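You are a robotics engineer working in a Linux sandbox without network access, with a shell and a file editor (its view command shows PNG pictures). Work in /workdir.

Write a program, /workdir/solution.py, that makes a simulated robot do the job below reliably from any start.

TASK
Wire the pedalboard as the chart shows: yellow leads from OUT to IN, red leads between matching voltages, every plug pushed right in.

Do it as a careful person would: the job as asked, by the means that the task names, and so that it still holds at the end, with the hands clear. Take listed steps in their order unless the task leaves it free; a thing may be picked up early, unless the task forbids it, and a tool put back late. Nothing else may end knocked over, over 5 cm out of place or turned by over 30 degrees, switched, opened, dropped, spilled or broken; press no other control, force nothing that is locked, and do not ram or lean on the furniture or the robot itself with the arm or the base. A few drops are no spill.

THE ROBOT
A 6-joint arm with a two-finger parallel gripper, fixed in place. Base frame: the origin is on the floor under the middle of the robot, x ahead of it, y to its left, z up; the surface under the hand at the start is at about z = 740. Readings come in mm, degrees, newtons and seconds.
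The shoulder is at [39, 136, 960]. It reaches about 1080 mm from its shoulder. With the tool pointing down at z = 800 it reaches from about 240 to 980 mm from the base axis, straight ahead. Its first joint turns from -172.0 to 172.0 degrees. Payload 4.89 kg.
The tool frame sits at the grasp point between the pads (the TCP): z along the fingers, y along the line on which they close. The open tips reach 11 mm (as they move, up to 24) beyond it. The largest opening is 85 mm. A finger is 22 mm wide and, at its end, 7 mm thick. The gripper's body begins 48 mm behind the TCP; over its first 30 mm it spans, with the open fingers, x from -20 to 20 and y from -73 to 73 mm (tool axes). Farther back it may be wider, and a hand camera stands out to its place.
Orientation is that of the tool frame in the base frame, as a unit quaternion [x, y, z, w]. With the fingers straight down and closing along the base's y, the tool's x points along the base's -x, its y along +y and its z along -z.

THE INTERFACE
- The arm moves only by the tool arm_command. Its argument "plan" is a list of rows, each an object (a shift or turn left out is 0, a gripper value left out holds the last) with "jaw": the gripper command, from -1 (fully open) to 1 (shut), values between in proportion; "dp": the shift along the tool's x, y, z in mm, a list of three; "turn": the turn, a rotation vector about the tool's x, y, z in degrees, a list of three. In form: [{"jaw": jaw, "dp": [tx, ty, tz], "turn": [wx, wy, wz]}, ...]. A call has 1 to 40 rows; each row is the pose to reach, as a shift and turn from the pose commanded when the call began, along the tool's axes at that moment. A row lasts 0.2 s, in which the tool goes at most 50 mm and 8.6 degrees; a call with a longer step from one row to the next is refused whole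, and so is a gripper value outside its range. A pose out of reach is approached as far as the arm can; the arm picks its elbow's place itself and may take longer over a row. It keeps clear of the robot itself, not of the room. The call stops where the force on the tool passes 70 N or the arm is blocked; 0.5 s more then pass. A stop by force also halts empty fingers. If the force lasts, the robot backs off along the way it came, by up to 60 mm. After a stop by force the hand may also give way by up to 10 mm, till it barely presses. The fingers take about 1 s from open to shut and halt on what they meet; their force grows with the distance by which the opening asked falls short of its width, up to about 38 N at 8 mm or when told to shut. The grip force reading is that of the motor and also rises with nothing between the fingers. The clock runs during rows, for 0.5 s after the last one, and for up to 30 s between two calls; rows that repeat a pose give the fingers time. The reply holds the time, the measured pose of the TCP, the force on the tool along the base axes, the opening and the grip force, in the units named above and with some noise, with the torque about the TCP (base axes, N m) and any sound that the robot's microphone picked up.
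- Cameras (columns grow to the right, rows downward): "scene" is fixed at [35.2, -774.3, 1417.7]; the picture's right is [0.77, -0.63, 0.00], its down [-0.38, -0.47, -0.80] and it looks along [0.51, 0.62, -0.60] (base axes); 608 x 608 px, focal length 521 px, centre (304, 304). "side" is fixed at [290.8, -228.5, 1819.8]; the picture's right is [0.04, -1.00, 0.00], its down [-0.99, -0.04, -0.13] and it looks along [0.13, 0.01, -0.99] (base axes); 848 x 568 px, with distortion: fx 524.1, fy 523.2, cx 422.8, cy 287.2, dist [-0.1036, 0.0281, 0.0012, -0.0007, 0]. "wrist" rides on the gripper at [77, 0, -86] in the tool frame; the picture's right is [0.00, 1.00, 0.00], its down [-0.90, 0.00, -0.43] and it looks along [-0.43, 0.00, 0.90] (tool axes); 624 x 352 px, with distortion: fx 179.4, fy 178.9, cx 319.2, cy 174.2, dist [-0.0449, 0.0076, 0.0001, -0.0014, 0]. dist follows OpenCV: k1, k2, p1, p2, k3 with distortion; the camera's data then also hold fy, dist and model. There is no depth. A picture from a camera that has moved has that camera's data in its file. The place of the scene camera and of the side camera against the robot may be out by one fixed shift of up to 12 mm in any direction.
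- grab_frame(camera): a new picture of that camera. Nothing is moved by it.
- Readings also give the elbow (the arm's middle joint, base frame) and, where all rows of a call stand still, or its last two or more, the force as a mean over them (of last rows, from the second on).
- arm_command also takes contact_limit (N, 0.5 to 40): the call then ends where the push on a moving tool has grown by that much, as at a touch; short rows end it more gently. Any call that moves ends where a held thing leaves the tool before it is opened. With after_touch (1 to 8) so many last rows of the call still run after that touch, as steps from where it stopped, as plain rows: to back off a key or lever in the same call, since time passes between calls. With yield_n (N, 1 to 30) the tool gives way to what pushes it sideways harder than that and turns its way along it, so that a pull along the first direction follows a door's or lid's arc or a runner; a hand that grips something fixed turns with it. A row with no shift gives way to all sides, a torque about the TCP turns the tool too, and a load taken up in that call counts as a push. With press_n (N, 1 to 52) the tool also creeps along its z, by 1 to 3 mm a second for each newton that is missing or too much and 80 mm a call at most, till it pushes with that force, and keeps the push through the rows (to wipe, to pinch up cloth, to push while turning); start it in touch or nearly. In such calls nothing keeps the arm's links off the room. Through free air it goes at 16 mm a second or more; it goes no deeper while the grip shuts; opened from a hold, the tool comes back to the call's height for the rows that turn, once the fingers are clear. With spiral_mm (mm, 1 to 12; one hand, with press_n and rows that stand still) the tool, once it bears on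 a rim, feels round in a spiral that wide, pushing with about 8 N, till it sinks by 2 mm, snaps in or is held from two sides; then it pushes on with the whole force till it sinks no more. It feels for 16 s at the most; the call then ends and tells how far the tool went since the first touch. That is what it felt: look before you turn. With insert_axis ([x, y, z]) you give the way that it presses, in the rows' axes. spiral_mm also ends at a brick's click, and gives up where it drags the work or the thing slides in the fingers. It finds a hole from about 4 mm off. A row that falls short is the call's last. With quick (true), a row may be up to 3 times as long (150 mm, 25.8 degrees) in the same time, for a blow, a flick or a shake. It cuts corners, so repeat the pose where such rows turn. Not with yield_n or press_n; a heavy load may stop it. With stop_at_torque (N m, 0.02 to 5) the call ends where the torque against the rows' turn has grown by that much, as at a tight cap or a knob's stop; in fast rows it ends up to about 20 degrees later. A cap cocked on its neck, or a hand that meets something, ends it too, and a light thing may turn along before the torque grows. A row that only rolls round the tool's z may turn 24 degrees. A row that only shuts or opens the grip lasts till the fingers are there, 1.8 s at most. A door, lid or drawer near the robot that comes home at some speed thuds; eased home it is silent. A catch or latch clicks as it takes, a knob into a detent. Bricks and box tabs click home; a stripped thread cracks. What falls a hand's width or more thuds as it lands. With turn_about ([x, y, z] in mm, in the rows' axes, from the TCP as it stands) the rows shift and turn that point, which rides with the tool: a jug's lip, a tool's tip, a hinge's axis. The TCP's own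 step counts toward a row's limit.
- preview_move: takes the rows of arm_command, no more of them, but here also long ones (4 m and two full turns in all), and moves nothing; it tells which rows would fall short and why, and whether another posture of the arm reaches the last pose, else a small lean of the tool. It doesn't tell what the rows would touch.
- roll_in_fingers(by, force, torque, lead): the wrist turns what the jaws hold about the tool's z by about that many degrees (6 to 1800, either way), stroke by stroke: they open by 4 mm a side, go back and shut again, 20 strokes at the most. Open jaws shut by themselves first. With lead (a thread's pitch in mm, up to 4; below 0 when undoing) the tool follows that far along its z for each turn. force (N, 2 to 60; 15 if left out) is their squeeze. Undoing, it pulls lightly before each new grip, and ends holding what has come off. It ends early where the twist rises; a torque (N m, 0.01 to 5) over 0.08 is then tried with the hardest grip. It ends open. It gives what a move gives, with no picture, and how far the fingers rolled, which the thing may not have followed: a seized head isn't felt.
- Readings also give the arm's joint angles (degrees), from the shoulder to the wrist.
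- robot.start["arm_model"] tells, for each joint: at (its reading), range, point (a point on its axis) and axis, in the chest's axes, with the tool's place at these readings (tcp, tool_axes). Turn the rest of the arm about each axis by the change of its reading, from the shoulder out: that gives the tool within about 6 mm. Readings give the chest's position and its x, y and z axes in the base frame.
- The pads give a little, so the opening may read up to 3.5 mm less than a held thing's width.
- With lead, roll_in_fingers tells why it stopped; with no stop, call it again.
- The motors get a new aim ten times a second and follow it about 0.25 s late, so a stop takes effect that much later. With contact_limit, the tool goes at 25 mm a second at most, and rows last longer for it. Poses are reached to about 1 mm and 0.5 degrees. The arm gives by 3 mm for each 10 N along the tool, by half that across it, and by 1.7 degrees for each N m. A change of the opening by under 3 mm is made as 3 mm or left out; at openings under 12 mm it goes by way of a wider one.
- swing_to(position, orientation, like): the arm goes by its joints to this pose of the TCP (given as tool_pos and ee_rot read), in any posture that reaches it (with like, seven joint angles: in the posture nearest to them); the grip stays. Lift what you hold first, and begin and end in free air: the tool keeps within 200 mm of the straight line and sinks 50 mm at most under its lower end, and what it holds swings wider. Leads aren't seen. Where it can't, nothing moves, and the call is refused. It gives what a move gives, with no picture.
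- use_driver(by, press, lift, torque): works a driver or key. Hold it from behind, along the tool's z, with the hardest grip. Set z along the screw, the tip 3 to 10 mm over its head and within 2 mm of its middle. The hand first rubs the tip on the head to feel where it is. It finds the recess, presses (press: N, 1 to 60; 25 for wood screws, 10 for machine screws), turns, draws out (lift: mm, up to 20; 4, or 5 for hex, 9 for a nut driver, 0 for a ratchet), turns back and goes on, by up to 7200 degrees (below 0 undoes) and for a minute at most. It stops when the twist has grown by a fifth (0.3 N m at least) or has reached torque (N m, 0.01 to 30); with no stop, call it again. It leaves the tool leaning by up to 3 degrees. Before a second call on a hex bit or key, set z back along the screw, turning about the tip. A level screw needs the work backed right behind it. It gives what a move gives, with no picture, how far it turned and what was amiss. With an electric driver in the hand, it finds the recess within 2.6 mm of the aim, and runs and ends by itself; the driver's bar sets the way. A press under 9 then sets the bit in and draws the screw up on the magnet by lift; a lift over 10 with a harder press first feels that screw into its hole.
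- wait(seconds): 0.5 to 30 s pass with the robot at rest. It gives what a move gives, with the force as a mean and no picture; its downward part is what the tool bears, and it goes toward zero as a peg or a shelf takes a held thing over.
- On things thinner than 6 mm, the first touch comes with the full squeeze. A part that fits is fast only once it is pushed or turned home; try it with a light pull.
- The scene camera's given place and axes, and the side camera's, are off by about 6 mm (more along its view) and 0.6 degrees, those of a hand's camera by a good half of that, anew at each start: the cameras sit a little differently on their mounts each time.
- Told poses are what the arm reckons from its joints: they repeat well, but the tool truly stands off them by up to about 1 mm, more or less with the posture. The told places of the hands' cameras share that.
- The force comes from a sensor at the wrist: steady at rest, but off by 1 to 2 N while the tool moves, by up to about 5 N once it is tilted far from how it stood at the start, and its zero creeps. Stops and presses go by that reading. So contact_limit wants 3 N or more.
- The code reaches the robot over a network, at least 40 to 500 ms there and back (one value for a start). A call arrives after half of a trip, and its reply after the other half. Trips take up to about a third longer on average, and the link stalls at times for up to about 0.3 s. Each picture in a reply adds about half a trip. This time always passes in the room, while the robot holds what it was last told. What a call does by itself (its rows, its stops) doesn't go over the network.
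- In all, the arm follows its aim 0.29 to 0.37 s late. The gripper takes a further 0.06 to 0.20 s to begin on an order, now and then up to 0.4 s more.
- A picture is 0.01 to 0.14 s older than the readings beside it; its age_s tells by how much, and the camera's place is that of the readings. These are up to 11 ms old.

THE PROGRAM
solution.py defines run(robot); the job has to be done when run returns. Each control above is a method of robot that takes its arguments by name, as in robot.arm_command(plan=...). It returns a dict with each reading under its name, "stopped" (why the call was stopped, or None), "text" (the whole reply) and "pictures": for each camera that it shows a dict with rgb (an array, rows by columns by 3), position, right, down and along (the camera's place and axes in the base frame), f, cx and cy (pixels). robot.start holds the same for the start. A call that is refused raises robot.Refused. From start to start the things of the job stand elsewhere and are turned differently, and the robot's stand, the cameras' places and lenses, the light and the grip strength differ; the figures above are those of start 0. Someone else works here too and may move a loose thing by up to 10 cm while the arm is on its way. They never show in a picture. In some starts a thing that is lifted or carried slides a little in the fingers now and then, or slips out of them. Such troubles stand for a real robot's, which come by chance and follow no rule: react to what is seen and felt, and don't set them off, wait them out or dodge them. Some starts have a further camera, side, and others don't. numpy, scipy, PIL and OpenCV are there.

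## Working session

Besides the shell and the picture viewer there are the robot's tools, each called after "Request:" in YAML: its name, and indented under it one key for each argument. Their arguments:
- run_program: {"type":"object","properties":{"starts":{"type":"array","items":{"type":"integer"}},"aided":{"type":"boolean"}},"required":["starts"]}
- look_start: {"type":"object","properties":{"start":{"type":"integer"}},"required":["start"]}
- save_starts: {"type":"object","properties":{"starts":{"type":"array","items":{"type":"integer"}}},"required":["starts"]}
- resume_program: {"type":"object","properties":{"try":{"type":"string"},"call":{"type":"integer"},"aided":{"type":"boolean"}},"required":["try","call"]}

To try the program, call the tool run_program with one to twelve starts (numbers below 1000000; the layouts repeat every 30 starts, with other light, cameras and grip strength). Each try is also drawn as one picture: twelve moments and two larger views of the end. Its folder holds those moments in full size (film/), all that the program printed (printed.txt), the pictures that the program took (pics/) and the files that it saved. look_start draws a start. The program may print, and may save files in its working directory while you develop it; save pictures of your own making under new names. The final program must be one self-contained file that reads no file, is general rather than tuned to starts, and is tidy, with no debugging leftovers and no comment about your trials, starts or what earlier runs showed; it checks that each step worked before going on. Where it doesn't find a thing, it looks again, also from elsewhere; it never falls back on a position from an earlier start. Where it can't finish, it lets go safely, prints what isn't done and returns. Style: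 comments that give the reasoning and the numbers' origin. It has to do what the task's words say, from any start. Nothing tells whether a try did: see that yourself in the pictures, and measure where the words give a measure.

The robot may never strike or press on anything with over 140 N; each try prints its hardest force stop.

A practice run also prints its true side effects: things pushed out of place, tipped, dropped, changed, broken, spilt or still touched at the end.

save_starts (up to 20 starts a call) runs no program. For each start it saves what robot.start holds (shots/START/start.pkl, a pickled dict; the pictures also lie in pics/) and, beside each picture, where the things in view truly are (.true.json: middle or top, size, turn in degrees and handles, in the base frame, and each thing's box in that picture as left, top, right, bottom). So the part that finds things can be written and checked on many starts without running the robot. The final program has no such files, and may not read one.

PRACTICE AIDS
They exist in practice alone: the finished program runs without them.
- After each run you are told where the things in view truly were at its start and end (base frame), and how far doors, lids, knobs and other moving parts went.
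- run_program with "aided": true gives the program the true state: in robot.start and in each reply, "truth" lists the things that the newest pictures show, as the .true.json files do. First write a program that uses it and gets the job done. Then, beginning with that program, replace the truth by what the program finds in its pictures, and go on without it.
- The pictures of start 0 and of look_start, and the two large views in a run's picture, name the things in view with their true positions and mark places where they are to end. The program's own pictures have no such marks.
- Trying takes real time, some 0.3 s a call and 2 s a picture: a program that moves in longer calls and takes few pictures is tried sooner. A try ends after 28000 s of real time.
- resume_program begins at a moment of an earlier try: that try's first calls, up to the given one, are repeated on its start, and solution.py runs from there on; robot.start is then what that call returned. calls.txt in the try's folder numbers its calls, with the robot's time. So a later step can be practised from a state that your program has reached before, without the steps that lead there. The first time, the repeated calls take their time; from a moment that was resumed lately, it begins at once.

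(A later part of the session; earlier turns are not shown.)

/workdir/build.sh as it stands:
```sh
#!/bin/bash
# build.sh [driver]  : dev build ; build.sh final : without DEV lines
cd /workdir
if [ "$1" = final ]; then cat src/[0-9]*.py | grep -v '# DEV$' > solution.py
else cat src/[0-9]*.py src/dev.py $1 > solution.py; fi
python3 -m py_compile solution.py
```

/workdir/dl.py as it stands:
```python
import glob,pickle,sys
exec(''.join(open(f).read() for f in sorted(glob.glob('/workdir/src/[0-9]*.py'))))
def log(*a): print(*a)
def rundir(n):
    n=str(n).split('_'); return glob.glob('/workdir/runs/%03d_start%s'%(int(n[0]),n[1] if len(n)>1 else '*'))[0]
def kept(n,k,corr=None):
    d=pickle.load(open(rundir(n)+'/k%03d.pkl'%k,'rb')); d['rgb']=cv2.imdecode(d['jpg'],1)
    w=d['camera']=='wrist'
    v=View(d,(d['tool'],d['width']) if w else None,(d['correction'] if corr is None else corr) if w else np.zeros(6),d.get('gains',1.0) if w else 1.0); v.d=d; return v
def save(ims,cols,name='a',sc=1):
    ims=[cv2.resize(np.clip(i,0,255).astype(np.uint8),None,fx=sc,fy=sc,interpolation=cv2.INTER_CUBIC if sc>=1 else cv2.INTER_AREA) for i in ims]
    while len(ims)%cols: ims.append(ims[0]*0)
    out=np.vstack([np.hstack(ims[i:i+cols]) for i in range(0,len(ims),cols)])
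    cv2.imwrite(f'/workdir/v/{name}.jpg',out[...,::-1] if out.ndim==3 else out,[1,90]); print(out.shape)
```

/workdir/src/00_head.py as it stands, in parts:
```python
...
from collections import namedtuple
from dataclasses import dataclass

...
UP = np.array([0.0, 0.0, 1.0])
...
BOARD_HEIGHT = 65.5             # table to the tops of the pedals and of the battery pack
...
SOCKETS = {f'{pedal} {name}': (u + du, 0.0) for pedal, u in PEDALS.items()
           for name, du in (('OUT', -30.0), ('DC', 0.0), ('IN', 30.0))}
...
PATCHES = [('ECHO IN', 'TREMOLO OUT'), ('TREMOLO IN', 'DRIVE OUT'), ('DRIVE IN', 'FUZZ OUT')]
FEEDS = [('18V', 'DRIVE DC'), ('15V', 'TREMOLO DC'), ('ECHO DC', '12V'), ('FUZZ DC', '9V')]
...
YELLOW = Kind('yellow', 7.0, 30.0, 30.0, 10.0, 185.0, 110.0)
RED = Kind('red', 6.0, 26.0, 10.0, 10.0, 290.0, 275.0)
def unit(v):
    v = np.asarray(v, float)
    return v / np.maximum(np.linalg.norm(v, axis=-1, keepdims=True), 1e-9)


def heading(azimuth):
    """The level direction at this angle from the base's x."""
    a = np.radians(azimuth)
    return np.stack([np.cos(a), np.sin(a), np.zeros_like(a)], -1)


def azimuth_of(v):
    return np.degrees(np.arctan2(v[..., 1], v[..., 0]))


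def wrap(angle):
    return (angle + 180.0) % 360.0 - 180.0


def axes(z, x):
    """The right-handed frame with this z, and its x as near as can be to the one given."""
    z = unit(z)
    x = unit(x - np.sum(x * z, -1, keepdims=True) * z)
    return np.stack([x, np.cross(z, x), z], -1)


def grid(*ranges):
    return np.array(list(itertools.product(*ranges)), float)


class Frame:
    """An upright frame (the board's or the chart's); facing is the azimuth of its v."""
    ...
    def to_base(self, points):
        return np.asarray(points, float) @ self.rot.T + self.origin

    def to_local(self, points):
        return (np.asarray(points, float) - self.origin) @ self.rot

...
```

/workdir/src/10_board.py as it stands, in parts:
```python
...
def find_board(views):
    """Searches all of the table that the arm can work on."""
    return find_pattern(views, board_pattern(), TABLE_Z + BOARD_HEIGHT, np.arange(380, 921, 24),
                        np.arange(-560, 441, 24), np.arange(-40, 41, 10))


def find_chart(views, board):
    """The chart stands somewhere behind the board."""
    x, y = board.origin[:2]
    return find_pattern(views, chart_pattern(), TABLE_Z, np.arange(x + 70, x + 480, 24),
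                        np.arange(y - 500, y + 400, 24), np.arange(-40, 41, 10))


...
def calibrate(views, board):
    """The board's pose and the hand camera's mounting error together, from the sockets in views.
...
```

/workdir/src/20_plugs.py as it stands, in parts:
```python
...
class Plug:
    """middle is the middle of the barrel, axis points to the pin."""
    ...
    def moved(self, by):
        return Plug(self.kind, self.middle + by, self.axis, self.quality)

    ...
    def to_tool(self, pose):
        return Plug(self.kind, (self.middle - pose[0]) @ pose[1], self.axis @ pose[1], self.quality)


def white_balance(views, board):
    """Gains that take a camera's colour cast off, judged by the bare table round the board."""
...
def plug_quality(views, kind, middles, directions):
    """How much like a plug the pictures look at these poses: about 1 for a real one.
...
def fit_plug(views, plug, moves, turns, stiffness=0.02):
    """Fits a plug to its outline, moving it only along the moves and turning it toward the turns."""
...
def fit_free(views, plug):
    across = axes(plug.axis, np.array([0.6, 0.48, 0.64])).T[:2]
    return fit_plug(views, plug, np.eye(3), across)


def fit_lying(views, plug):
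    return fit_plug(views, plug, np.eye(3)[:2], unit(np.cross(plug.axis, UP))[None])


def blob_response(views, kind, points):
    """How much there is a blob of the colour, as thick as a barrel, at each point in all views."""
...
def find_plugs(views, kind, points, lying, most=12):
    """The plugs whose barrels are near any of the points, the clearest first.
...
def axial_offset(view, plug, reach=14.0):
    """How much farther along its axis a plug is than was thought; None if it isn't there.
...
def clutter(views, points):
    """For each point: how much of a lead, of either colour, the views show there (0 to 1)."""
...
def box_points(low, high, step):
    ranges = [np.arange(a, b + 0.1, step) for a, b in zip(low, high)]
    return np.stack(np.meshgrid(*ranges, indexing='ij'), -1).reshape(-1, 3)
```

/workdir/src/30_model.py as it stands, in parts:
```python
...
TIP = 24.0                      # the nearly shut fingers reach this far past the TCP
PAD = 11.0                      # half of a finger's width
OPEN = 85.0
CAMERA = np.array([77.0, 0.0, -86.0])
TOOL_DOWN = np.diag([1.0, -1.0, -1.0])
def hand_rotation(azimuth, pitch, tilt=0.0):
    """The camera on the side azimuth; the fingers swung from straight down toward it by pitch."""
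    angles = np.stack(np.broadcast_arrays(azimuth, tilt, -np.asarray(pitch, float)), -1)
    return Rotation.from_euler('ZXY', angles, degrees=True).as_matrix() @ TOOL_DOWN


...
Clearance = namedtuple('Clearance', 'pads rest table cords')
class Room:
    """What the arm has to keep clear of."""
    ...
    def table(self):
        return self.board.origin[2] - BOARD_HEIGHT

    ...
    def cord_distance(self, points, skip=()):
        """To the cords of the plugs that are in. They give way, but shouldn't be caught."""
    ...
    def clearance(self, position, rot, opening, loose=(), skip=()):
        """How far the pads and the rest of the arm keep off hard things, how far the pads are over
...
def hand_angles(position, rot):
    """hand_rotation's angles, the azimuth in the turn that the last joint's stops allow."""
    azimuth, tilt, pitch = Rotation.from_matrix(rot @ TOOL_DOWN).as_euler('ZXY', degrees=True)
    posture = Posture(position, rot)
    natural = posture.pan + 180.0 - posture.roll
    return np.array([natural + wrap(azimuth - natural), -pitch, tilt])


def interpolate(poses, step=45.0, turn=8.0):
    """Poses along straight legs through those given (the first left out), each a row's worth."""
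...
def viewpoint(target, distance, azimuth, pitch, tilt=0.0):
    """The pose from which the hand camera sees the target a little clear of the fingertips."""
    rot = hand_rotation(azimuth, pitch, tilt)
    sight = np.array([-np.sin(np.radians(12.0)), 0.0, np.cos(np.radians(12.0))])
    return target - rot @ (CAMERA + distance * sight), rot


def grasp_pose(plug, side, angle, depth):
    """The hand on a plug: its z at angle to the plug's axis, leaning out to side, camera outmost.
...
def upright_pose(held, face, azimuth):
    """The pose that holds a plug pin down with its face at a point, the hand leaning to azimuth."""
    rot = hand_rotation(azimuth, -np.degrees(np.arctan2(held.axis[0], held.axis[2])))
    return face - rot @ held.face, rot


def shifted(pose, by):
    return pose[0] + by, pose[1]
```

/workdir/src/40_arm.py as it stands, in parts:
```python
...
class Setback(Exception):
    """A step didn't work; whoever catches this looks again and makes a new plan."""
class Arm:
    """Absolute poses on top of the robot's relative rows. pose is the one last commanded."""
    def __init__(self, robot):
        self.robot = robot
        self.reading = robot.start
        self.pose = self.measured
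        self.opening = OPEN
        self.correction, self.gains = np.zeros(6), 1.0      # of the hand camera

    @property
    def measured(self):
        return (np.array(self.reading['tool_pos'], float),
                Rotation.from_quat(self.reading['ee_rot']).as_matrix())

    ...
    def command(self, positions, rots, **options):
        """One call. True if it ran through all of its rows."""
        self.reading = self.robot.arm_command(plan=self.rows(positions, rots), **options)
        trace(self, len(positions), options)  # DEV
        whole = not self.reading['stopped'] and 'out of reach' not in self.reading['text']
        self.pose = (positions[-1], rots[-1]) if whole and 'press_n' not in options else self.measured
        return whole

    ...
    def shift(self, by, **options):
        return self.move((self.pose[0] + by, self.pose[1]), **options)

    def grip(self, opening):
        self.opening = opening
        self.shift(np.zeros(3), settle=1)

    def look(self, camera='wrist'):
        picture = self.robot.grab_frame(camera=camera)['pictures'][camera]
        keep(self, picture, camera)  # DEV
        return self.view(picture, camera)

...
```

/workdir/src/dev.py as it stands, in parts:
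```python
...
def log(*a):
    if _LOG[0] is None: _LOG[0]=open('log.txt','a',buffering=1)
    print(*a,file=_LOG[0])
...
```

```bash
cd /workdir
cat > src/35_plan.py <<'E'
# ---------------------------------------------------------------------------------------------
# Planning: routes, viewpoints, grasps, and where to lay things.
# ---------------------------------------------------------------------------------------------
GRASP_ANGLES = (36.0, 42.0, 48.0, 55.0)     # steeper suits the table, flatter suits the sockets
APPROACH = 45.0                             # the last, straight part of the way to a plug
TETHER = 40.0                               # a cord is that much too short to be pulled straight

Grasp = namedtuple('Grasp', 'score pose approach')
Load = namedtuple('Load', 'plug anchor hang', defaults=(None, 0.0))


def work_opening(kind):
    """6 mm to spare on each side of a barrel."""
    return 2 * kind.radius + 12.0


def route_slack(room, positions, rots, opening, load, skip):
    """How much room there is at each pose of a route, for the arm and for what it carries.

    The table counts as higher by the leads on it, and cords count less than hard things.
    """
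    free = room.clearance(positions, rots, opening, skip=skip)
    slack = [free.pads + 2, free.rest - 2, np.maximum(free.table - 12, np.minimum(free.table, 2)),
             np.maximum(free.cords, 0.3 * free.cords) + 6]
    if load:
        tip, tail = positions + rots @ load.plug.tip, positions + rots @ load.plug.tail
        slack += [room.distance(tip, skip=skip), tip[:, 2] - room.table, room.cord_distance(tip, skip) + 6]
        if load.anchor is not None:
            slack.append(load.plug.kind.cord - 10 - np.linalg.norm(tail - load.anchor, axis=1))
        if load.hang:
            below = positions[:, None] - np.linspace(0.5, 1.0, 4)[:, None] * load.hang * UP
            gaps = np.minimum(room.distance(below), room.cord_distance(below))
            slack.append(np.maximum(np.minimum(gaps, below[..., 2] - room.table).min(1) - 8, 0))
    return np.min(slack, 0)


def plan_route(room, start, goal, opening, load=None, skip=()):
    """The corners of the cheapest of some up-across-down routes, or None if none of them is free.

    With the fingers straight down the arm reaches everywhere, so some routes pass through that.
    """
    def raised(pose, z):
        return np.append(pose[0][:2], max(pose[0][2], z)), pose[1]

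    first, last = hand_angles(*start)[0], hand_angles(*goal)[0]
    heights = [(z, z) for z in room.board.origin[2] + np.array([-99, 50, 110, 170, 230, 300])]
    heights += [(start[0][2] + a, goal[0][2] + b) for a, b in ((40, 40), (100, 0), (0, 100), (40, 150))]
    routes = []
    for low, high in heights:
        up, over = raised(start, low), raised(goal, high)
        middle = ((up[0] + over[0]) / 2, hand_rotation((first + last) / 2, 0.0))
        for across in ([], [middle], [(up[0], hand_rotation(first, 0.0)), (over[0], hand_rotation(last, 0.0))]):
            corners = [up] * (up[0][2] > start[0][2]) + across + [over] * (over[0][2] > goal[0][2]) + [goal]
            positions, rots = interpolate([start, start, *corners], 15.0, 4.0)
            slack = route_slack(room, positions, rots, opening, load, skip)
            if slack.min() > min(slack[0], slack[-1], 2.0) - 2.0:
                # The arm cuts corners at speed, so 20 mm of room is worth a detour.
                cost = len(slack) + 2 * len(corners) + 0.03 * np.sum(np.maximum(20 - slack, 0) ** 2)
                routes.append((cost, len(routes), corners))
    return min(routes)[2] if routes else None


def plan_view(room, target, distance, opening, now, wish):
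    """The free pose with a clear sight of the target that scores most, by wish(sights) less the
    hand's turn to get there; None if there is none."""
    angles = grid(np.arange(0, 360, 15), np.arange(-45, 46, 15))
    poses = viewpoint(target, distance, *angles.T)
    sights = unit(target - poses[0] - poses[1] @ CAMERA)
    slack = route_slack(room, *poses, opening, None, ())
    line = target - sights[:, None] * np.linspace(18, distance, 16)[:, None]
    turns = np.abs(hand_angles(*poses) - hand_angles(*now)).sum(1)
    score = (wish(sights) - turns / 600 - 0.03 * np.maximum(25 - slack, 0)
             - 0.15 * np.maximum(8 - room.distance(line).min(1), 0))
    best = np.argmax(np.where(slack > 8, score, -np.inf))
    return (poses[0][best], poses[1][best]) if slack[best] > 8 else None


def plan_lean(room, held, name, wish, skip=()):
    """A score, and the azimuth near wish to which the hand can lean while it plugs in here."""
    leans = room.board.facing + np.arange(0.0, 360.0, 7.5)
    faces = room.board.socket(name) + np.array([0.0, 20.0, 45.0])[:, None, None] * UP
    positions, rots = upright_pose(held, faces, leans)
    free = room.clearance(positions, np.broadcast_to(rots, (3, *rots.shape)), 2 * held.kind.radius + 8,
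                          skip=(name, *skip))
    slack = np.min([free.pads + 4, free.rest, np.maximum(free.cords, 0.3 * free.cords) + 8], (0, 1))
    score = np.where(slack > 3, np.minimum(slack, 10) - 0.03 * np.abs(wrap(leans - wish)), -99.0)
    return score.max(), leans[np.argmax(score)]


def plan_grasp(room, plug, loose, views, wish=None, skip=()):
    """The best grasp from which the plug can be plugged in, the hand near the azimuth wish."""
    kind = plug.kind
    up, aside = axes(plug.axis, UP + 1e-3 * room.board.v).T[:2]
    turns = np.radians([0.0] if plug.middle[2] < room.table + 20 else np.arange(0.0, 360.0, 15.0))
    sides = np.cos(turns)[:, None] * up + np.sin(turns)[:, None] * aside
    best = None
    for angle, depth in itertools.product(GRASP_ANGLES, (10.0, kind.radius - 0.7, kind.radius - 2.0)):
        positions, rots = grasp_pose(plug, sides, angle, depth)
        approaches = APPROACH * unit(sides + UP)
        way = positions + np.array([0.0, 0.3, 0.65, 1.0])[:, None, None] * approaches
        free = room.clearance(way, np.broadcast_to(rots, (4, *rots.shape)), work_opening(kind), loose, skip)
        free = Clearance(*np.min(free, 1))
        score = (1.5 * np.minimum(free.pads, 4) + 0.8 * np.minimum(free.rest, 12) + 0.3 * np.minimum(free.cords, 0)
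                 + 1.2 * min(depth, kind.radius) + 0.3 * depth - 0.15 * angle)
        if wish is not None:
            score -= 0.03 * np.abs(wrap(azimuth_of(rots[..., 0]) - wish))
        # Cords that lie where the pads come down would be pinched along.
        landing = grid((-PAD, -PAD / 2), (-1, 1), (TIP - 6, TIP)) * (1, work_opening(kind) / 2, 1)
        landing = positions[:, None] + landing @ np.swapaxes(rots, 1, 2)
        score -= 8 * (clutter(views, landing) * (landing[..., 2] < room.table + 12)).max(1)
        score = np.where((free.pads > -1.0) & (free.rest > 2) & (free.table > 0) & (rots[:, 2, 2] < -0.25),
                         score, -np.inf)
        index = np.argmax(score)
        if np.isfinite(score[index]) and (best is None or score[index] > best.score):
            best = Grasp(score[index], (positions[index], rots[index]), approaches[index])
    return best


def plan_laying(room, name, loose, views):
    """Where a power lead's free end can lie while the other is in this socket, and be picked up.

    Dragged behind the plug that is held, it comes to lie 240 mm away, pointing away.
    """
    socket, best = room.board.socket(name), None
    for away in heading(room.board.facing + np.arange(0.0, 360.0, 7.5)):
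        plug = Plug(RED, np.append((socket + 240 * away)[:2], room.table + RED.radius), away)
        spot = plug.middle + box_points((-40, -20, 0), (70, 20, 0), 4) @ axes(UP, away).T
        cord = socket + np.linspace(15, 150, 20)[:, None] * away + 35 * UP
        # Nearer the robot than the pedals, the table may end.
        if (room.board.to_local(spot)[:, 1].min() < -110 or room.distance(spot).min() < 5
                or min(room.distance(cord).min(), room.cord_distance(cord).min()) < 6):
            continue
        grasps = [plan_grasp(room, Plug(RED, plug.middle - 15 * away, heading(azimuth_of(away) + turn)), loose, [])
                  for turn in (-15, 0, 15)]
        score = np.mean([grasp.score if grasp else -10.0 for grasp in grasps])
        score -= 60 * clutter(views, spot).mean()
        if best is None or score > best[0]:
            best = score, plug
    return best and best[1]


E
python3 - <<'E'
s=open('src/30_model.py').read()
s=s.replace("    azimuth, tilt, pitch = Rotation.from_matrix(rot @ TOOL_DOWN).as_euler('ZXY', degrees=True)\n","    azimuth, tilt, pitch = Rotation.from_matrix(rot @ TOOL_DOWN).as_euler('ZXY', degrees=True).T\n")
s=s.replace("    return np.array([natural + wrap(azimuth - natural), -pitch, tilt])","    return np.stack([natural + wrap(azimuth - natural), -pitch, tilt], -1)")
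open('src/30_model.py','w').write(s)
s=open('src/35_plan.py').read()
s=s.replace("TETHER = 40.0                               # a cord is that much too short to be pulled straight\n","")
open('src/35_plan.py','w').write(s)
s=open('src/40_arm.py').read()
s=s.replace('''        self.opening = OPEN
''','''        self.opening = OPEN
        self.snapped = False        # whether a plug was heard to snap home since this was reset
''')
s=s.replace('''        whole = not''','''        self.snapped |= any(line.startswith('heard') and 'snap' in line
                            for line in self.reading['text'].splitlines())
        whole = not''')
open('src/40_arm.py','w').write(s)
E
cat > src/50_job.py <<'E'
# ---------------------------------------------------------------------------------------------
# The job.
# ---------------------------------------------------------------------------------------------
HOVER = 4.0             # a pin's height over its socket before it goes in
STIFFNESS = 1.8         # N per mm that the arm is asked past a contact, with the hand leaning
PROUD = 2.8             # plugs that have snapped home look up to 2.2 mm higher than flush


class Job:
    def __init__(self, robot):
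        self.arm = Arm(robot)
        self.room = None
        self.held = None        # the plug between the fingers, in the tool frame
        self.loose = []         # the free plugs that were last seen on the table

    # ----------------------------------------------------------------------------- moving, looking
    def move(self, *poses, **options):
        whole = self.arm.move(*poses, **options)
        if self.held and self.arm.width < 2 * self.held.kind.radius - 4:
            self.held = None
            raise Setback('the plug slipped out of the fingers')
        if not whole:
            raise Setback(f'a move ended early ({self.arm.reading["stopped"]})')

    def travel(self, goal, anchor=None, hang=0.0, skip=(), settle=1):
        load = self.held and Load(self.held, anchor, hang)
        opening = max(self.arm.opening, 12.0)
        corners = plan_route(self.room, self.arm.pose, goal, opening, load, skip)
        if not corners:
            raise Setback('no free route')
        # Each corner is given twice, for the arm to catch up; a hanging plug wants a gentle pace.
        self.move(*[corner for corner in corners[:-1] for _ in range(2)], goal,
                  step=30.0 if self.held else 45.0, settle=settle)

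    def look_at(self, target, distance, wish):
        pose = plan_view(self.room, target, distance, self.arm.opening, self.arm.pose, wish)
        if pose is None:
            raise Setback('no viewpoint')
        self.travel(pose)
        return self.arm.look()

    def look_down_at(self, target, distance):
        return self.look_at(target, distance, lambda sights: -3 * sights[:, 2])

    def look_across(self, plug, earlier):
        """A close view from the side that adds most to the earlier sights of the plug."""
        def wish(sights):
            across = np.cross(sights, plug.axis)
            if not earlier:
                return np.linalg.norm(across, axis=1)
            return 1.5 * np.mean([np.abs(across @ sight) for sight in earlier], 0)
        return self.look_at(plug.middle, 150.0, wish)

    # ----------------------------------------------------------------------------- the board
    def locate_board(self):
        """Finds the board and the chart, and calibrates the hand camera on the board's sockets."""
        arm = self.arm
        views = [arm.view(picture, camera) for camera, picture in arm.robot.start['pictures'].items()]
        lookouts = [(np.array([480.0, y, 1100.0]), hand_rotation(180.0, -20.0)) for y in (-100, 150, -350)]
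        for lookout in lookouts:
            board, quality = find_board(views)
            if quality > 0.55:
                self.room = Room(board, find_chart(views, board)[0])
                close = []
                # From the front, the right, steeply and the left: u, v, distance, azimuth, pitch.
                for u, v, distance, azimuth, pitch in ((0, 20, 230, 180, 10), (70, 10, 190, 115, 25),
                                                       (0, 10, 175, 180, -25), (-70, 10, 190, 245, 25)):
                    pose = viewpoint(board.to_base([u, v, 0]), distance, board.facing + azimuth, pitch)
                    with suppress(Setback):
                        self.travel(pose)
                        close.append(arm.look())
                board, correction, sightings, misfit = calibrate(close, board)
                log('CAL', board.origin.round(1), round(board.facing, 1), correction.round(1), sightings, round(misfit, 2))  # DEV
                if sightings >= 20 and misfit < 0.4:
                    self.room.board, arm.correction = board, correction
                    arm.gains = white_balance(close, board)
                    return
            arm.shift(max(1100.0 - arm.pose[0][2], 0.0) * UP)
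            arm.move(lookout, settle=1)
            views = [arm.look(), arm.look('scene')]
        raise Setback('the pedalboard was not found')

    # ----------------------------------------------------------------------------- finding plugs
    def scan_table(self, kind, u, v):
        """Looks down at this part of the table; returns the view and the plugs that lie there."""
        board, height = self.room.board, kind.radius - BOARD_HEIGHT
        view = self.look_down_at(board.to_base([u, v, height]), 240.0)
        points = board.to_base(box_points((u - 190, v - 190, height), (u + 190, v + 190, height), 2.5))
        points = points[self.room.distance(points) > 3]
        plugs = [plug for plug in find_plugs([view], kind, points, True) if self.in_plain_sight(view, plug)]
        log('SCAN', kind.colour, round(u), round(v), [show(self.room, p) for p in plugs])  # DEV
        return view, plugs

    def in_plain_sight(self, view, plug):
        """False for what is seen on the board or the chart, and only seems to lie on the table."""
        line = plug.middle + np.linspace(0.03, 0.9, 40)[:, None] * (view.position - plug.middle)
        return self.room.distance(line).min() > 0

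    def find_free_plug(self, kind, count):
        """The easiest plug of a lead that lies on the table, and the views of them all."""
        side = 1 if kind is YELLOW else -1
        places = [(side * 340, -40), (side * 340, 130), (side * 520, 30), (side * 110, -170), (-side * 110, -170),
                  (side * 150, 200), (-side * 150, 200), (-side * 340, -40), (-side * 340, 130)]
        known = [plug.middle for plug in self.loose if plug.kind is kind]
        if known:
            places.insert(0, tuple(self.room.board.to_local(np.mean(known, 0))[:2]))
        views, found = [], {}
        for index, place in enumerate(places):
            with suppress(Setback):
                view, plugs = self.scan_table(kind, *place)
                views.append(view)
                found.update({plug: view for plug in plugs
                              if all(np.linalg.norm(plug.middle - p.middle) > 10 for p in found)})
            if len(found) >= 2 * count or (found and index):
                self.loose = list(found)
                choices = []
                for plug in found:
                    grasp = plan_grasp(self.room, plug, self.others(plug), [found[plug]])
                    # The rearmost go first, which clears the table where free ends are laid.
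                    rear = 0.03 * self.room.board.to_local(plug.middle)[1] * (kind is RED)
                    if grasp and plug.quality > 0.65:
                        choices.append((grasp.score + 25 * min(plug.quality, 1.0) + rear, len(choices), plug))
                if choices:
                    plug = max(choices)[2]
                    return plug, found[plug], views
        raise Setback(f'no free {kind.colour} lead was found')

    def others(self, plug):
        return [p for p in self.loose if np.linalg.norm(p.middle - plug.middle) > 10]

    def refit(self, views, plug, reach=8.0):
        """The plug as all these views show it; taken to lie flat where it nearly does."""
        found = find_plugs(views, plug.kind, plug.middle + box_points([-reach] * 3, [reach] * 3, 2.0), False, 1)
        fitted = max([fit_free(views, plug), *found], key=lambda p: p.quality)
        if fitted.quality < 0.55 or np.linalg.norm(fitted.middle - plug.middle) > 2 * reach:
            log('LOST', show(self.room, plug), show(self.room, fitted))  # DEV
            raise Setback('the plug is not where it was')
        flat = self.room.table + plug.kind.radius
        log('FIT', len(views), show(self.room, fitted))  # DEV
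        if fitted.middle[2] < flat + 1.5 and abs(fitted.axis[2]) < 0.06:
            fitted = fit_lying(views, Plug(plug.kind, np.append(fitted.middle[:2], flat), unit(fitted.axis * (1, 1, 0))))
        return fitted

    # ----------------------------------------------------------------------------- handling plugs
    def pick(self, plug, views, wish=None, skip=()):
        """Takes a plug that these views show, after measuring it from close by."""
        arm, room, kind = self.arm, self.room, plug.kind
        arm.opening = work_opening(kind)
        if len(views) < 2:
            views = [*views, self.look_across(plug, [unit(plug.middle - views[0].position)])]
            plug = self.refit(views, plug)
        grasp = plan_grasp(room, plug, self.others(plug), views, wish, skip)
        if grasp:
            self.travel(shifted(grasp.pose, grasp.approach), skip=skip)
            views = [*views, arm.look()]
            plug = self.refit(views, plug, 4.0)
            grasp = plan_grasp(room, plug, self.others(plug), views, azimuth_of(grasp.pose[1][:, 0]), skip)
        if not grasp:
            raise Setback('no room to take the plug')
        log('GRASP', round(grasp.score, 1), hand_angles(*grasp.pose).round(), np.degrees(np.arccos(plug.axis @ grasp.pose[1][:, 2])).round())  # DEV
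        if np.linalg.norm(grasp.pose[0] + grasp.approach - arm.pose[0]) > 10:
            self.travel(shifted(grasp.pose, grasp.approach), skip=skip)
        self.move(shifted(grasp.pose, grasp.approach / 3), grasp.pose, step=20.0, settle=1)
        held = plug.to_tool(arm.measured)
        arm.grip(0.0)
        if abs(arm.width - 2 * kind.radius) > 1.5:
            raise Setback(f'the fingers shut to {arm.width:.0f} mm')
        # The pads have centred the plug and turned it into their plane.
        self.held = Plug(kind, held.middle * (1, 0, 1), unit(held.axis * (1, 0, 1)))
        self.loose = self.others(plug)
        return plug

    def check_hold(self):
        """Follows a plug that has slid along in the fingers."""
        view = self.arm.look()
        offset = axial_offset(view, self.held.to_base(self.arm.measured))
        log('HOLD', offset)  # DEV
        if offset is None:
            raise Setback('the plug sits askew in the fingers')
        self.held = self.held.moved(offset * self.held.axis)
        return view

    def over(self, name, lean, height):
        """The pose with the held plug's pin this high over a socket."""
        return upright_pose(self.held, self.room.board.socket(name) + (self.held.kind.pin + height) * UP, lean)

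    def pin_offset(self, name):
        """From a socket's mouth to the tip of the held plug, by the arm's readings."""
        return self.held.to_base(self.arm.measured).tip - self.room.board.socket(name)

    def find_hole(self, name, lean):
        """Starts the pin in its socket. On the rim it doesn't sink under a second, harder push."""
        arm = self.arm
        self.move(self.over(name, lean, -3.0), step=8.0, settle=1)
        first = self.pin_offset(name)[2]
        self.move(self.over(name, lean, -7.0), step=8.0, settle=1)
        rim = self.pin_offset(name)[2]
        log('PROBE', round(first, 1), round(rim, 1), arm.force.round(1))  # DEV
        if first - rim > 0.6:
            return
        self.move(self.over(name, lean, rim + 1.0))
        arm.shift(np.zeros(3), settle=4, press_n=10, spiral_mm=7, insert_axis=(-UP @ arm.pose[1]).tolist())
        offset = self.pin_offset(name)
        log('SPIRAL', offset.round(1))  # DEV
        if offset[2] > rim - 1.0 and np.linalg.norm(offset[:2]) > 3.0:
            self.move(self.over(name, lean, 2 * HOVER))
            raise Setback(f'the pin did not find {name}')
        self.held = self.held.moved(-(offset * (1, 1, 0)) @ arm.measured[1])

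    def plug_in(self, name, lean):
        """From over a socket: pushes the held plug home, lets go, and checks it."""
        arm, kind = self.arm, self.held.kind
        self.check_hold()
        arm.snapped = False
        self.find_hole(name, lean)
        # A barrel slides through the pads from about 21 N on, so there is no use in asking for more.
        for force in (18.0, 28.0):
            if not arm.snapped:
                self.move(self.over(name, lean, -kind.pin - force / STIFFNESS), step=10.0, settle=2)
                log('PUSH', self.pin_offset(name).round(1), arm.force.round(1), arm.snapped)  # DEV
        self.move(arm.measured)
        if not arm.snapped:
            self.check_hold()
            if self.pin_offset(name)[2] > -3.0:
                self.move(self.over(name, lean, 2 * HOVER))
                raise Setback(f'the plug does not enter {name}')
        self.held = None
        arm.grip(2 * kind.radius + 8)
        self.room.seated[name] = kind
        self.confirm(name)

    def confirm(self, name):
        """With the open fingers round a plug that was pushed in: sees that it is right in."""
        arm, kind = self.arm, self.room.seated[name]
        home, rot = self.room.plug_in(name, kind), arm.pose[1]
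        # Halfway up, the pads' lowest corners are beside the boot, a little past its axis.
        beside_boot = (home.tail - 2 * UP - rot @ (PAD, 0, TIP) - unit(rot[:, 0] * (1, 1, 0)), rot)
        for attempt in range(3):
            self.move(beside_boot, step=20.0, settle=1)
            offset = axial_offset(arm.look(), home, kind.pin + 4)
            log('SEAT', name, offset, arm.snapped)  # DEV
            if offset is None or offset < 2 - kind.pin:
                break
            if offset > -PROUD and (arm.snapped or attempt):
                self.move(shifted(arm.pose, 20 * UP - 25 * rot[:, 2]))
                return
            self.press_home(shifted(beside_boot, -offset * UP))
        del self.room.seated[name]
        self.move(shifted(arm.pose, 20 * UP - 25 * rot[:, 2]))
        raise Setback(f'the plug is not home in {name}')

    def press_home(self, beside_boot):
        """Shut on the boot, the pads bear on the barrel's shoulder, and can push with any force."""
        arm, opening = self.arm, self.arm.opening
        self.move(beside_boot, settle=1)
        arm.grip(0.0)
        arm.snapped, rest = False, arm.force
        while not arm.snapped and (arm.force - rest)[2] < 48 and arm.pose[0][2] > beside_boot[0][2] - 70:
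            self.move(shifted(arm.pose, -7 * UP), step=7.0, settle=2)
        self.move(arm.measured)
        arm.grip(opening)

    # ----------------------------------------------------------------------------- patch leads
    def find_partner(self, view):
        """The other plug of the patch lead that is held upright. It hangs beside it, pin down."""
        held, rot = self.held.to_base(self.arm.measured), self.arm.measured[1]
        places = grid(np.arange(-80, 81, 2.5), np.arange(-70, 16, 2.5))
        places = places[np.abs(places[:, 0]) > 17]
        points = held.middle - 8 * unit(rot[:, 0] * (1, 1, 0)) + places[:, :1] * rot[:, 1] + places[:, 1:] * UP
        points = points[np.argsort(-blob_response([view], YELLOW, points))[:150]]
        tilts = np.radians(np.arange(-40, 41, 8))
        middles, tried = np.broadcast_arrays(points[:, None], np.sin(tilts)[:, None] * rot[:, 1] - np.cos(tilts)[:, None] * UP)
        scores = plug_quality([view], YELLOW, middles, tried)
        best = np.unravel_index(np.argmax(scores), scores.shape)
        partner = fit_plug([view], Plug(YELLOW, middles[best], tried[best]), np.eye(3), rot[:, 1][None], 0.1)
        log('PARTNER', ((partner.tip - held.tip) @ self.room.board.rot).round(), show(self.room, partner))  # DEV
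        return partner if partner.quality > 0.55 else None

    def start_patch(self, pair, count):
        """Plugs in one end of a patch lead, so that the other comes to stand near its own socket."""
        arm, room, board = self.arm, self.room, self.room.board
        plug, view, _ = self.find_free_plug(YELLOW, count)
        self.pick(plug, [view])
        self.move(shifted(arm.pose, 130 * UP), step=30.0)
        middle = (board.socket(pair[0]) + board.socket(pair[1])) / 2
        front = board.facing + 180.0
        lean = plan_lean(room, self.held, pair[0], front)[1]
        self.travel(upright_pose(self.held, middle + 110 * UP, lean), hang=YELLOW.hang, settle=3)
        partner = self.find_partner(self.check_hold())
        if partner is None:
            raise Setback("the lead's other plug is not in sight")
        partner = partner.to_tool(arm.measured)
        side = np.sign((partner.to_base(arm.measured).middle - self.held.to_base(arm.measured).middle) @ board.u)
        name, other = pair if side > 0 else pair[::-1]
        lean = plan_lean(room, self.held, name, front - 10 * side)[1]
        # Its pin is set down 14 mm before its socket, well away from the pedal's edges.
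        hover = self.over(name, lean, HOVER)
        aside = (board.socket(other) - 14 * board.v - partner.to_base(hover).tip) * (1, 1, 0)
        aside *= min(1.0, 25.0 / np.linalg.norm(aside))
        self.move(shifted(hover, aside + 55 * UP), settle=2)
        self.move(shifted(hover, aside), hover, step=12.0, settle=1)
        self.plug_in(name, lean)

    def finish_patch(self, pair):
        arm, room, board = self.arm, self.room, self.room.board
        name, first = sorted(pair, key=lambda name: name in room.seated)
        arm.opening = work_opening(YELLOW)
        guess = room.plug_in(name, YELLOW).moved(25 * UP - 8 * board.v)
        views = []
        for _ in range(4):
            views.append(self.look_across(guess, [unit(guess.middle - view.position) for view in views]))
            if len(views) > 1:
                points = guess.middle + box_points((-70, -70, -60), (70, 70, 35), 3.5)
                points = points[room.distance(points) > 3]
                found = [plug for plug in find_plugs(views[-2:], YELLOW, points, False, 3)
                         if room.distance(plug.middle[None])[0] > 2]
                log('STANDING', [show(room, p) for p in found])  # DEV
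                if found:
                    break
        else:
            raise Setback(f'the free end of the lead in {first} was not found')
        plug = self.pick(found[0], views[-2:], board.facing + 180.0, pair)
        lift = board.origin[2] + 2 * HOVER - plug.tip[2]
        self.move(shifted(arm.pose, max(lift, 5.0) * UP), step=20.0)
        lean = plan_lean(room, self.held, name, board.facing + 180.0, pair)[1]
        self.travel(self.over(name, lean, HOVER), room.plug_in(first, YELLOW).tail, skip=pair)
        self.plug_in(name, lean)

    # ----------------------------------------------------------------------------- power leads
    def start_feed(self, name, count):
        """Plugs in one end of a power lead, and on the way lays the other on the table.

        Left to hang, that end would drop between the pedals and the pack, out of the fingers' reach.
        """
        arm, room, board = self.arm, self.room, self.room.board
        plug, view, views = self.find_free_plug(RED, count)
        self.laid = laid = plan_laying(room, name, self.others(plug), views)
        if laid is None:
            raise Setback('no room to lay a free end')
        log('LAY', show(room, laid))  # DEV
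        self.pick(plug, [view])
        self.move(shifted(arm.pose, (RED.hang + 45) * UP), step=30.0)
        lean = plan_lean(room, self.held, name, azimuth_of(-laid.axis))[1]
        touch = laid.tip + 25 * laid.axis
        ends = board.to_local([arm.pose[0], touch])[:, 0]
        if ends[0] * ends[1] < 0:       # it crosses the board in front of the sockets
            for u in np.sign(ends) * 230:
                self.travel((board.to_base([u, -60, RED.hang + 50]), arm.pose[1]), hang=RED.hang, settle=0)
        self.travel(upright_pose(self.held, touch + (RED.hang - 10) * UP, lean), hang=RED.hang, settle=4)
        hover = self.over(name, lean, HOVER)
        way = [upright_pose(self.held, touch + (RED.hang - 70) * UP - 15 * laid.axis, lean), shifted(hover, 12 * UP)]
        log('DRAG', route_slack(room, *interpolate([arm.pose, *way], 15.0), 12.0, Load(self.held), ()).min().round())  # DEV
        self.move(*way, hover, step=20.0, settle=2)
        self.plug_in(name, lean)

    def finish_feed(self, first, name):
        arm, room, board = self.arm, self.room, self.room.board
        anchor = room.plug_in(first, RED).tail
        arm.opening = work_opening(RED)
        view, plugs = self.scan_table(RED, *board.to_local(self.laid.middle)[:2])

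        def unlikeliness(plug):
            old = any(np.linalg.norm(plug.middle - p.middle) < 8 and plug.axis @ p.axis > 0.9 for p in self.loose)
            return np.linalg.norm(plug.middle - self.laid.middle) + 60 * (1 - plug.axis @ self.laid.axis) + 150 * old

        near = [plug for plug in plugs if np.linalg.norm(plug.tail - anchor) < RED.cord and unlikeliness(plug) < 150]
        if not near:
            raise Setback(f'the free end of the lead in {first} was not found')
        plug = min(near, key=unlikeliness)
        self.loose = [p for p in plugs if p is not plug]
        self.pick(plug, [view])
        self.move(shifted(arm.pose, 70 * UP + 15 * unit((anchor - plug.tail) * (1, 1, 0))), step=30.0)
        lean = plan_lean(room, self.held, name, azimuth_of(board.socket(name) - anchor))[1]
        # The cord is led behind the arches, and over them only at the socket.
        for u in (SOCKETS[first][0], SOCKETS[name][0]):
            self.travel(upright_pose(self.held, board.to_base([u, 60, 150]), lean), anchor, settle=0)
        self.travel(self.over(name, lean, HOVER), anchor)
        self.plug_in(name, lean)

    # ----------------------------------------------------------------------------- the whole
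    def wire(self, kind, pair, count):
        if not any(name in self.room.seated for name in pair):
            if kind is YELLOW:
                self.start_patch(pair, count)
            else:
                self.start_feed(pair[0], count)
        if kind is YELLOW:
            self.finish_patch(pair)
        else:
            self.finish_feed(*pair)


def run(robot):
    job = Job(robot)
    job.locate_board()
    for kind, pairs in ((YELLOW, PATCHES), (RED, FEEDS)):
        for index, pair in enumerate(pairs):
            job.arm.opening = work_opening(kind)
            try:
                job.wire(kind, pair, len(pairs) - index)
            except Setback as setback:
                log('SETBACK', pair, setback)  # DEV
                print(pair, setback)
                job.arm.look()
                job.held = None
                job.arm.grip(26)
                job.arm.shift(60 * UP)
    print(len(job.room.seated), 'in')
E
sed -i 's/^from dataclasses import dataclass/from contextlib import suppress\nfrom dataclasses import dataclass/' src/00_head.py
cat >> src/dev.py <<'E'
def show(room,p):
    m=room.board.to_local(p.middle); a=p.axis@room.board.rot
    return '(%.0f %.0f %.1f az%.0f el%.0f q%.2f)'%(*m,np.degrees(np.arctan2(-a[0],a[1]))%360,np.degrees(np.arcsin(a[2])),p.quality)
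E
echo "" > d_none.py; ./build.sh d_none.py && echo ok
```

```text
ok
```

```bash
cd /workdir && cat >> dl.py <<'E'
def show(room,p):
    m=room.board.to_local(p.middle); a=p.axis@room.board.rot
    return '(%.0f %.0f %.1f az%.0f el%.0f q%.2f)'%(*m,np.degrees(np.arctan2(-a[0],a[1]))%360,np.degrees(np.arcsin(a[2])),p.quality)
E
cat > t6.py <<'E'
exec(open('dl.py').read())
import time
B=pickle.load(open('boards.pkl','rb'))
for s in range(0,30):
    o,f,co,cf=B[s]; o=o.copy(); o[2]=805.5; room=Room(Frame(o,f),Frame(co,cf)); b=room.board
    for p in PATCHES:
        for n in p: room.seated[n]=YELLOW
    now=(np.array([417.,191,1075]),hand_rotation(180,0)); out=[]
    t0=time.time(); v=plan_view(room,b.to_base([-340,-40,-60]),240,24,now,lambda s:-3*s[:,2]); t1=time.time()
    r=plan_route(room,now,v,24); t2=time.time()
    for first,second in FEEDS:
        t3=time.time(); laid=plan_laying(room,first,[],[]); t4=time.time()
        if laid is None: out.append('NOLAY'); continue
        g=plan_grasp(room,laid,[],[])
        p=Plug(RED,np.array([600.,0,750]),np.array([1.,0,0])); held=p.to_tool(grasp_pose(p,UP,42,5.3))
        sc,lean=plan_lean(room,held,first,azimuth_of(-laid.axis))
        touch=laid.tip+25*laid.axis
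        way=[upright_pose(held,touch+265*UP,lean),upright_pose(held,touch+205*UP-15*laid.axis,lean),upright_pose(held,b.socket(first)+26*UP,lean)]
        sl=route_slack(room,*interpolate(way,15.0),12.0,Load(held),()).min()
        room.seated[first]=RED
        held=laid.to_tool(g.pose); anchor=room.plug_in(first,RED).tail
        sc2,lean2=plan_lean(room,held,second,azimuth_of(b.socket(second)-anchor))
        cur=shifted(g.pose,70*UP-15*laid.axis); ok=''
        for goal in [upright_pose(held,b.to_base([u,60,150]),lean2) for u in (SOCKETS[first][0],SOCKETS[second][0])]+[upright_pose(held,b.socket(second)+14*UP,lean2)]:
            r=plan_route(room,cur,goal,12,Load(held,anchor)); ok+='%d'%len(r) if r else 'X'; ok+='!' if route_slack(room,goal[0][None],goal[1][None],12,Load(held,anchor),())[0]<0 else ''; cur=goal
        room.seated[second]=RED
        out.append('%3d a%2d l%3d s%2d l%3d %s'%((azimuth_of(laid.axis)-f)%360,round(np.degrees(np.arccos(held.axis[2]))),lean-f,sl,lean2-f,ok))
    print(s,' | '.join(out), '%.1f %.1f %.1f'%(t1-t0,t2-t1,t4-t3) if s==0 else '')
E
python3 t6.py
```

```text
Traceback (most recent call last):
  File "/workdir/t6.py", line 10, in <module>
    r=plan_route(room,now,v,24); t2=time.time()
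  File "<string>", line 834, in plan_route
TypeError: can't multiply sequence by non-int of type 'numpy.bool'
```

```bash
cd /workdir && python3 - <<'E'
s=open('src/35_plan.py').read()
s=s.replace('''            corners = [up] * (up[0][2] > start[0][2]) + across + [over] * (over[0][2] > goal[0][2]) + [goal]
''','''            corners = [*([up] if low > start[0][2] else []), *across, *([over] if high > goal[0][2] else []), goal]
''')
open('src/35_plan.py','w').write(s)
E
time python3 t6.py
```

```text
0  75 a42 l270 s13 l187 112 |  60 a48 l270 s13 l195 112 |  82 a42 l165 s15 l292 111 | 254 a48 l  7 s12 l 30 111 0.0 0.1 0.6
1  75 a42 l270 s13 l187 112 |  60 a48 l270 s13 l165 112 |  82 a42 l187 s12 l292 111 | 255 a48 l  7 s-101 l 30 111 
2  75 a42 l270 s13 l187 112 |  60 a48 l270 s-101 l165 112 |  82 a42 l187 s12 l277 11!2 | 255 a48 l172 s12 l262 1!12 
3  90 a36 l270 s13 l187 112 |  59 a55 l270 s-101 l165 112 |  90 a42 l187 s12 l277 111 | 255 a48 l172 s12 l270 1!1!3 
4  75 a42 l270 s13 l187 112 |  60 a48 l270 s13 l165 112 |  75 a42 l187 s12 l292 111 | 255 a48 l  7 s-101 l 37 111 
5  82 a48 l270 s13 l195 112 |  30 a55 l270 s-101 l165 112 | 105 a42 l352 s-101 l292 111 | 255 a42 l  7 s12 l 30 111 
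6  90 a36 l270 s13 l187 112 |  60 a55 l270 s13 l165 112 |  90 a42 l187 s12 l292 111 | 255 a48 l  7 s-101 l 37 111 
7  67 a42 l270 s13 l187 112 |  60 a48 l270 s13 l165 112 |  75 a42 l187 s12 l292 111 | 255 a48 l  7 s-101 l 30 111 
8  90 a36 l270 s13 l187 112 |  60 a55 l270 s13 l165 112 |  90 a42 l187 s12 l292 111 | 255 a48 l  7 s-101 l 37 1!2!1 
9  75 a42 l270 s13 l187 112 |  59 a48 l270 s13 l165 112 |  82 a42 l187 s12 l292 111 | 255 a48 l  7 s-101 l 30 111 
10  67 a36 l270 s13 l187 112 |  52 a42 l270 s13 l172 112 |  67 a42 l150 s16 l292 111 | 255 a55 l  7 s-101 l 30 111 
11  75 a42 l270 s13 l187 112 |  60 a48 l270 s13 l165 112 |  82 a42 l187 s12 l292 11!1 | 255 a48 l  7 s-101 l 37 1!2!3 
12  75 a42 l270 s13 l187 112 |  59 a48 l270 s-101 l165 112 |  75 a42 l187 s12 l285 11!2 | 255 a48 l172 s12 l270 1!1!3 
13  75 a36 l270 s13 l187 112 |  52 a48 l270 s13 l165 112 |  75 a42 l187 s12 l292 111 | 254 a48 l  7 s-101 l 30 111 
14  90 a36 l270 s13 l187 112 |  60 a55 l270 s-101 l165 112 |  90 a42 l187 s12 l285 12!2 | 255 a48 l172 s12 l270 1!21 
15  75 a36 l270 s13 l187 112 |  60 a48 l270 s-101 l165 112 |  75 a42 l187 s12 l277 11!1 | 255 a48 l172 s12 l262 1!12 
16  90 a36 l270 s13 l187 112 |  60 a55 l270 s13 l165 112 |  97 a42 l187 s12 l292 111 | 255 a48 l  7 s-101 l 30 111 
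17  75 a36 l270 s13 l187 112 |  60 a48 l270 s13 l165 112 |  75 a42 l187 s12 l292 111 | 255 a48 l  7 s-101 l 30 1!21 
18  75 a42 l270 s13 l187 112 |  60 a48 l270 s-101 l165 112 |  82 a42 l187 s12 l292 12!2 | 254 a48 l172 s12 l277 1!1!3 
19  90 a36 l270 s13 l187 112 |  60 a55 l270 s13 l165 112 |  97 a42 l187 s12 l292 111 | 254 a48 l  7 s12 l 30 111 
20  75 a36 l270 s13 l187 112 |  52 a48 l270 s13 l165 112 |  75 a42 l187 s12 l292 111 | 255 a48 l  7 s-101 l 30 111 
21  90 a42 l270 s13 l187 112 |  60 a55 l270 s13 l165 112 | 105 a42 l 22 s-101 l292 111 | 255 a48 l  7 s12 l 30 111 
22  90 a36 l270 s13 l187 112 |  60 a48 l270 s13 l165 112 |  90 a42 l187 s12 l292 111 | 254 a48 l  7 s12 l 30 111 
23  90 a42 l270 s13 l187 112 |  60 a55 l270 s13 l165 112 | 105 a42 l 22 s-101 l292 111 | 255 a48 l  7 s12 l 30 111 
24  75 a42 l270 s13 l187 112 |  60 a48 l270 s13 l165 112 |  82 a42 l187 s12 l292 111 | 255 a48 l  7 s-101 l307 1!21 
25  90 a42 l270 s13 l187 112 |  59 a55 l270 s13 l165 112 | 105 a42 l 22 s-101 l292 111 | 255 a42 l  7 s12 l 30 111 
26  75 a42 l270 s13 l187 112 |  59 a48 l270 s-101 l165 112 |  82 a42 l187 s12 l292 111 | 254 a48 l  7 s-101 l277 1!21 
27  67 a42 l270 s13 l187 112 |  60 a48 l270 s13 l165 112 |  75 a42 l187 s12 l292 111 | 255 a48 l  7 s12 l 30 111 
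28  90 a42 l270 s13 l187 112 |  60 a55 l270 s13 l165 112 |  97 a42 l187 s12 l292 111 | 254 a48 l  7 s-101 l300 1!2!3 
29  90 a42 l270 s13 l187 112 |  60 a55 l270 s-101 l165 112 | 105 a42 l 22 s-101 l292 111 | 254 a42 l  7 s-101 l 37 12!2 
real	2m43.756s
user	2m41.388s
sys	0m0.084s
```

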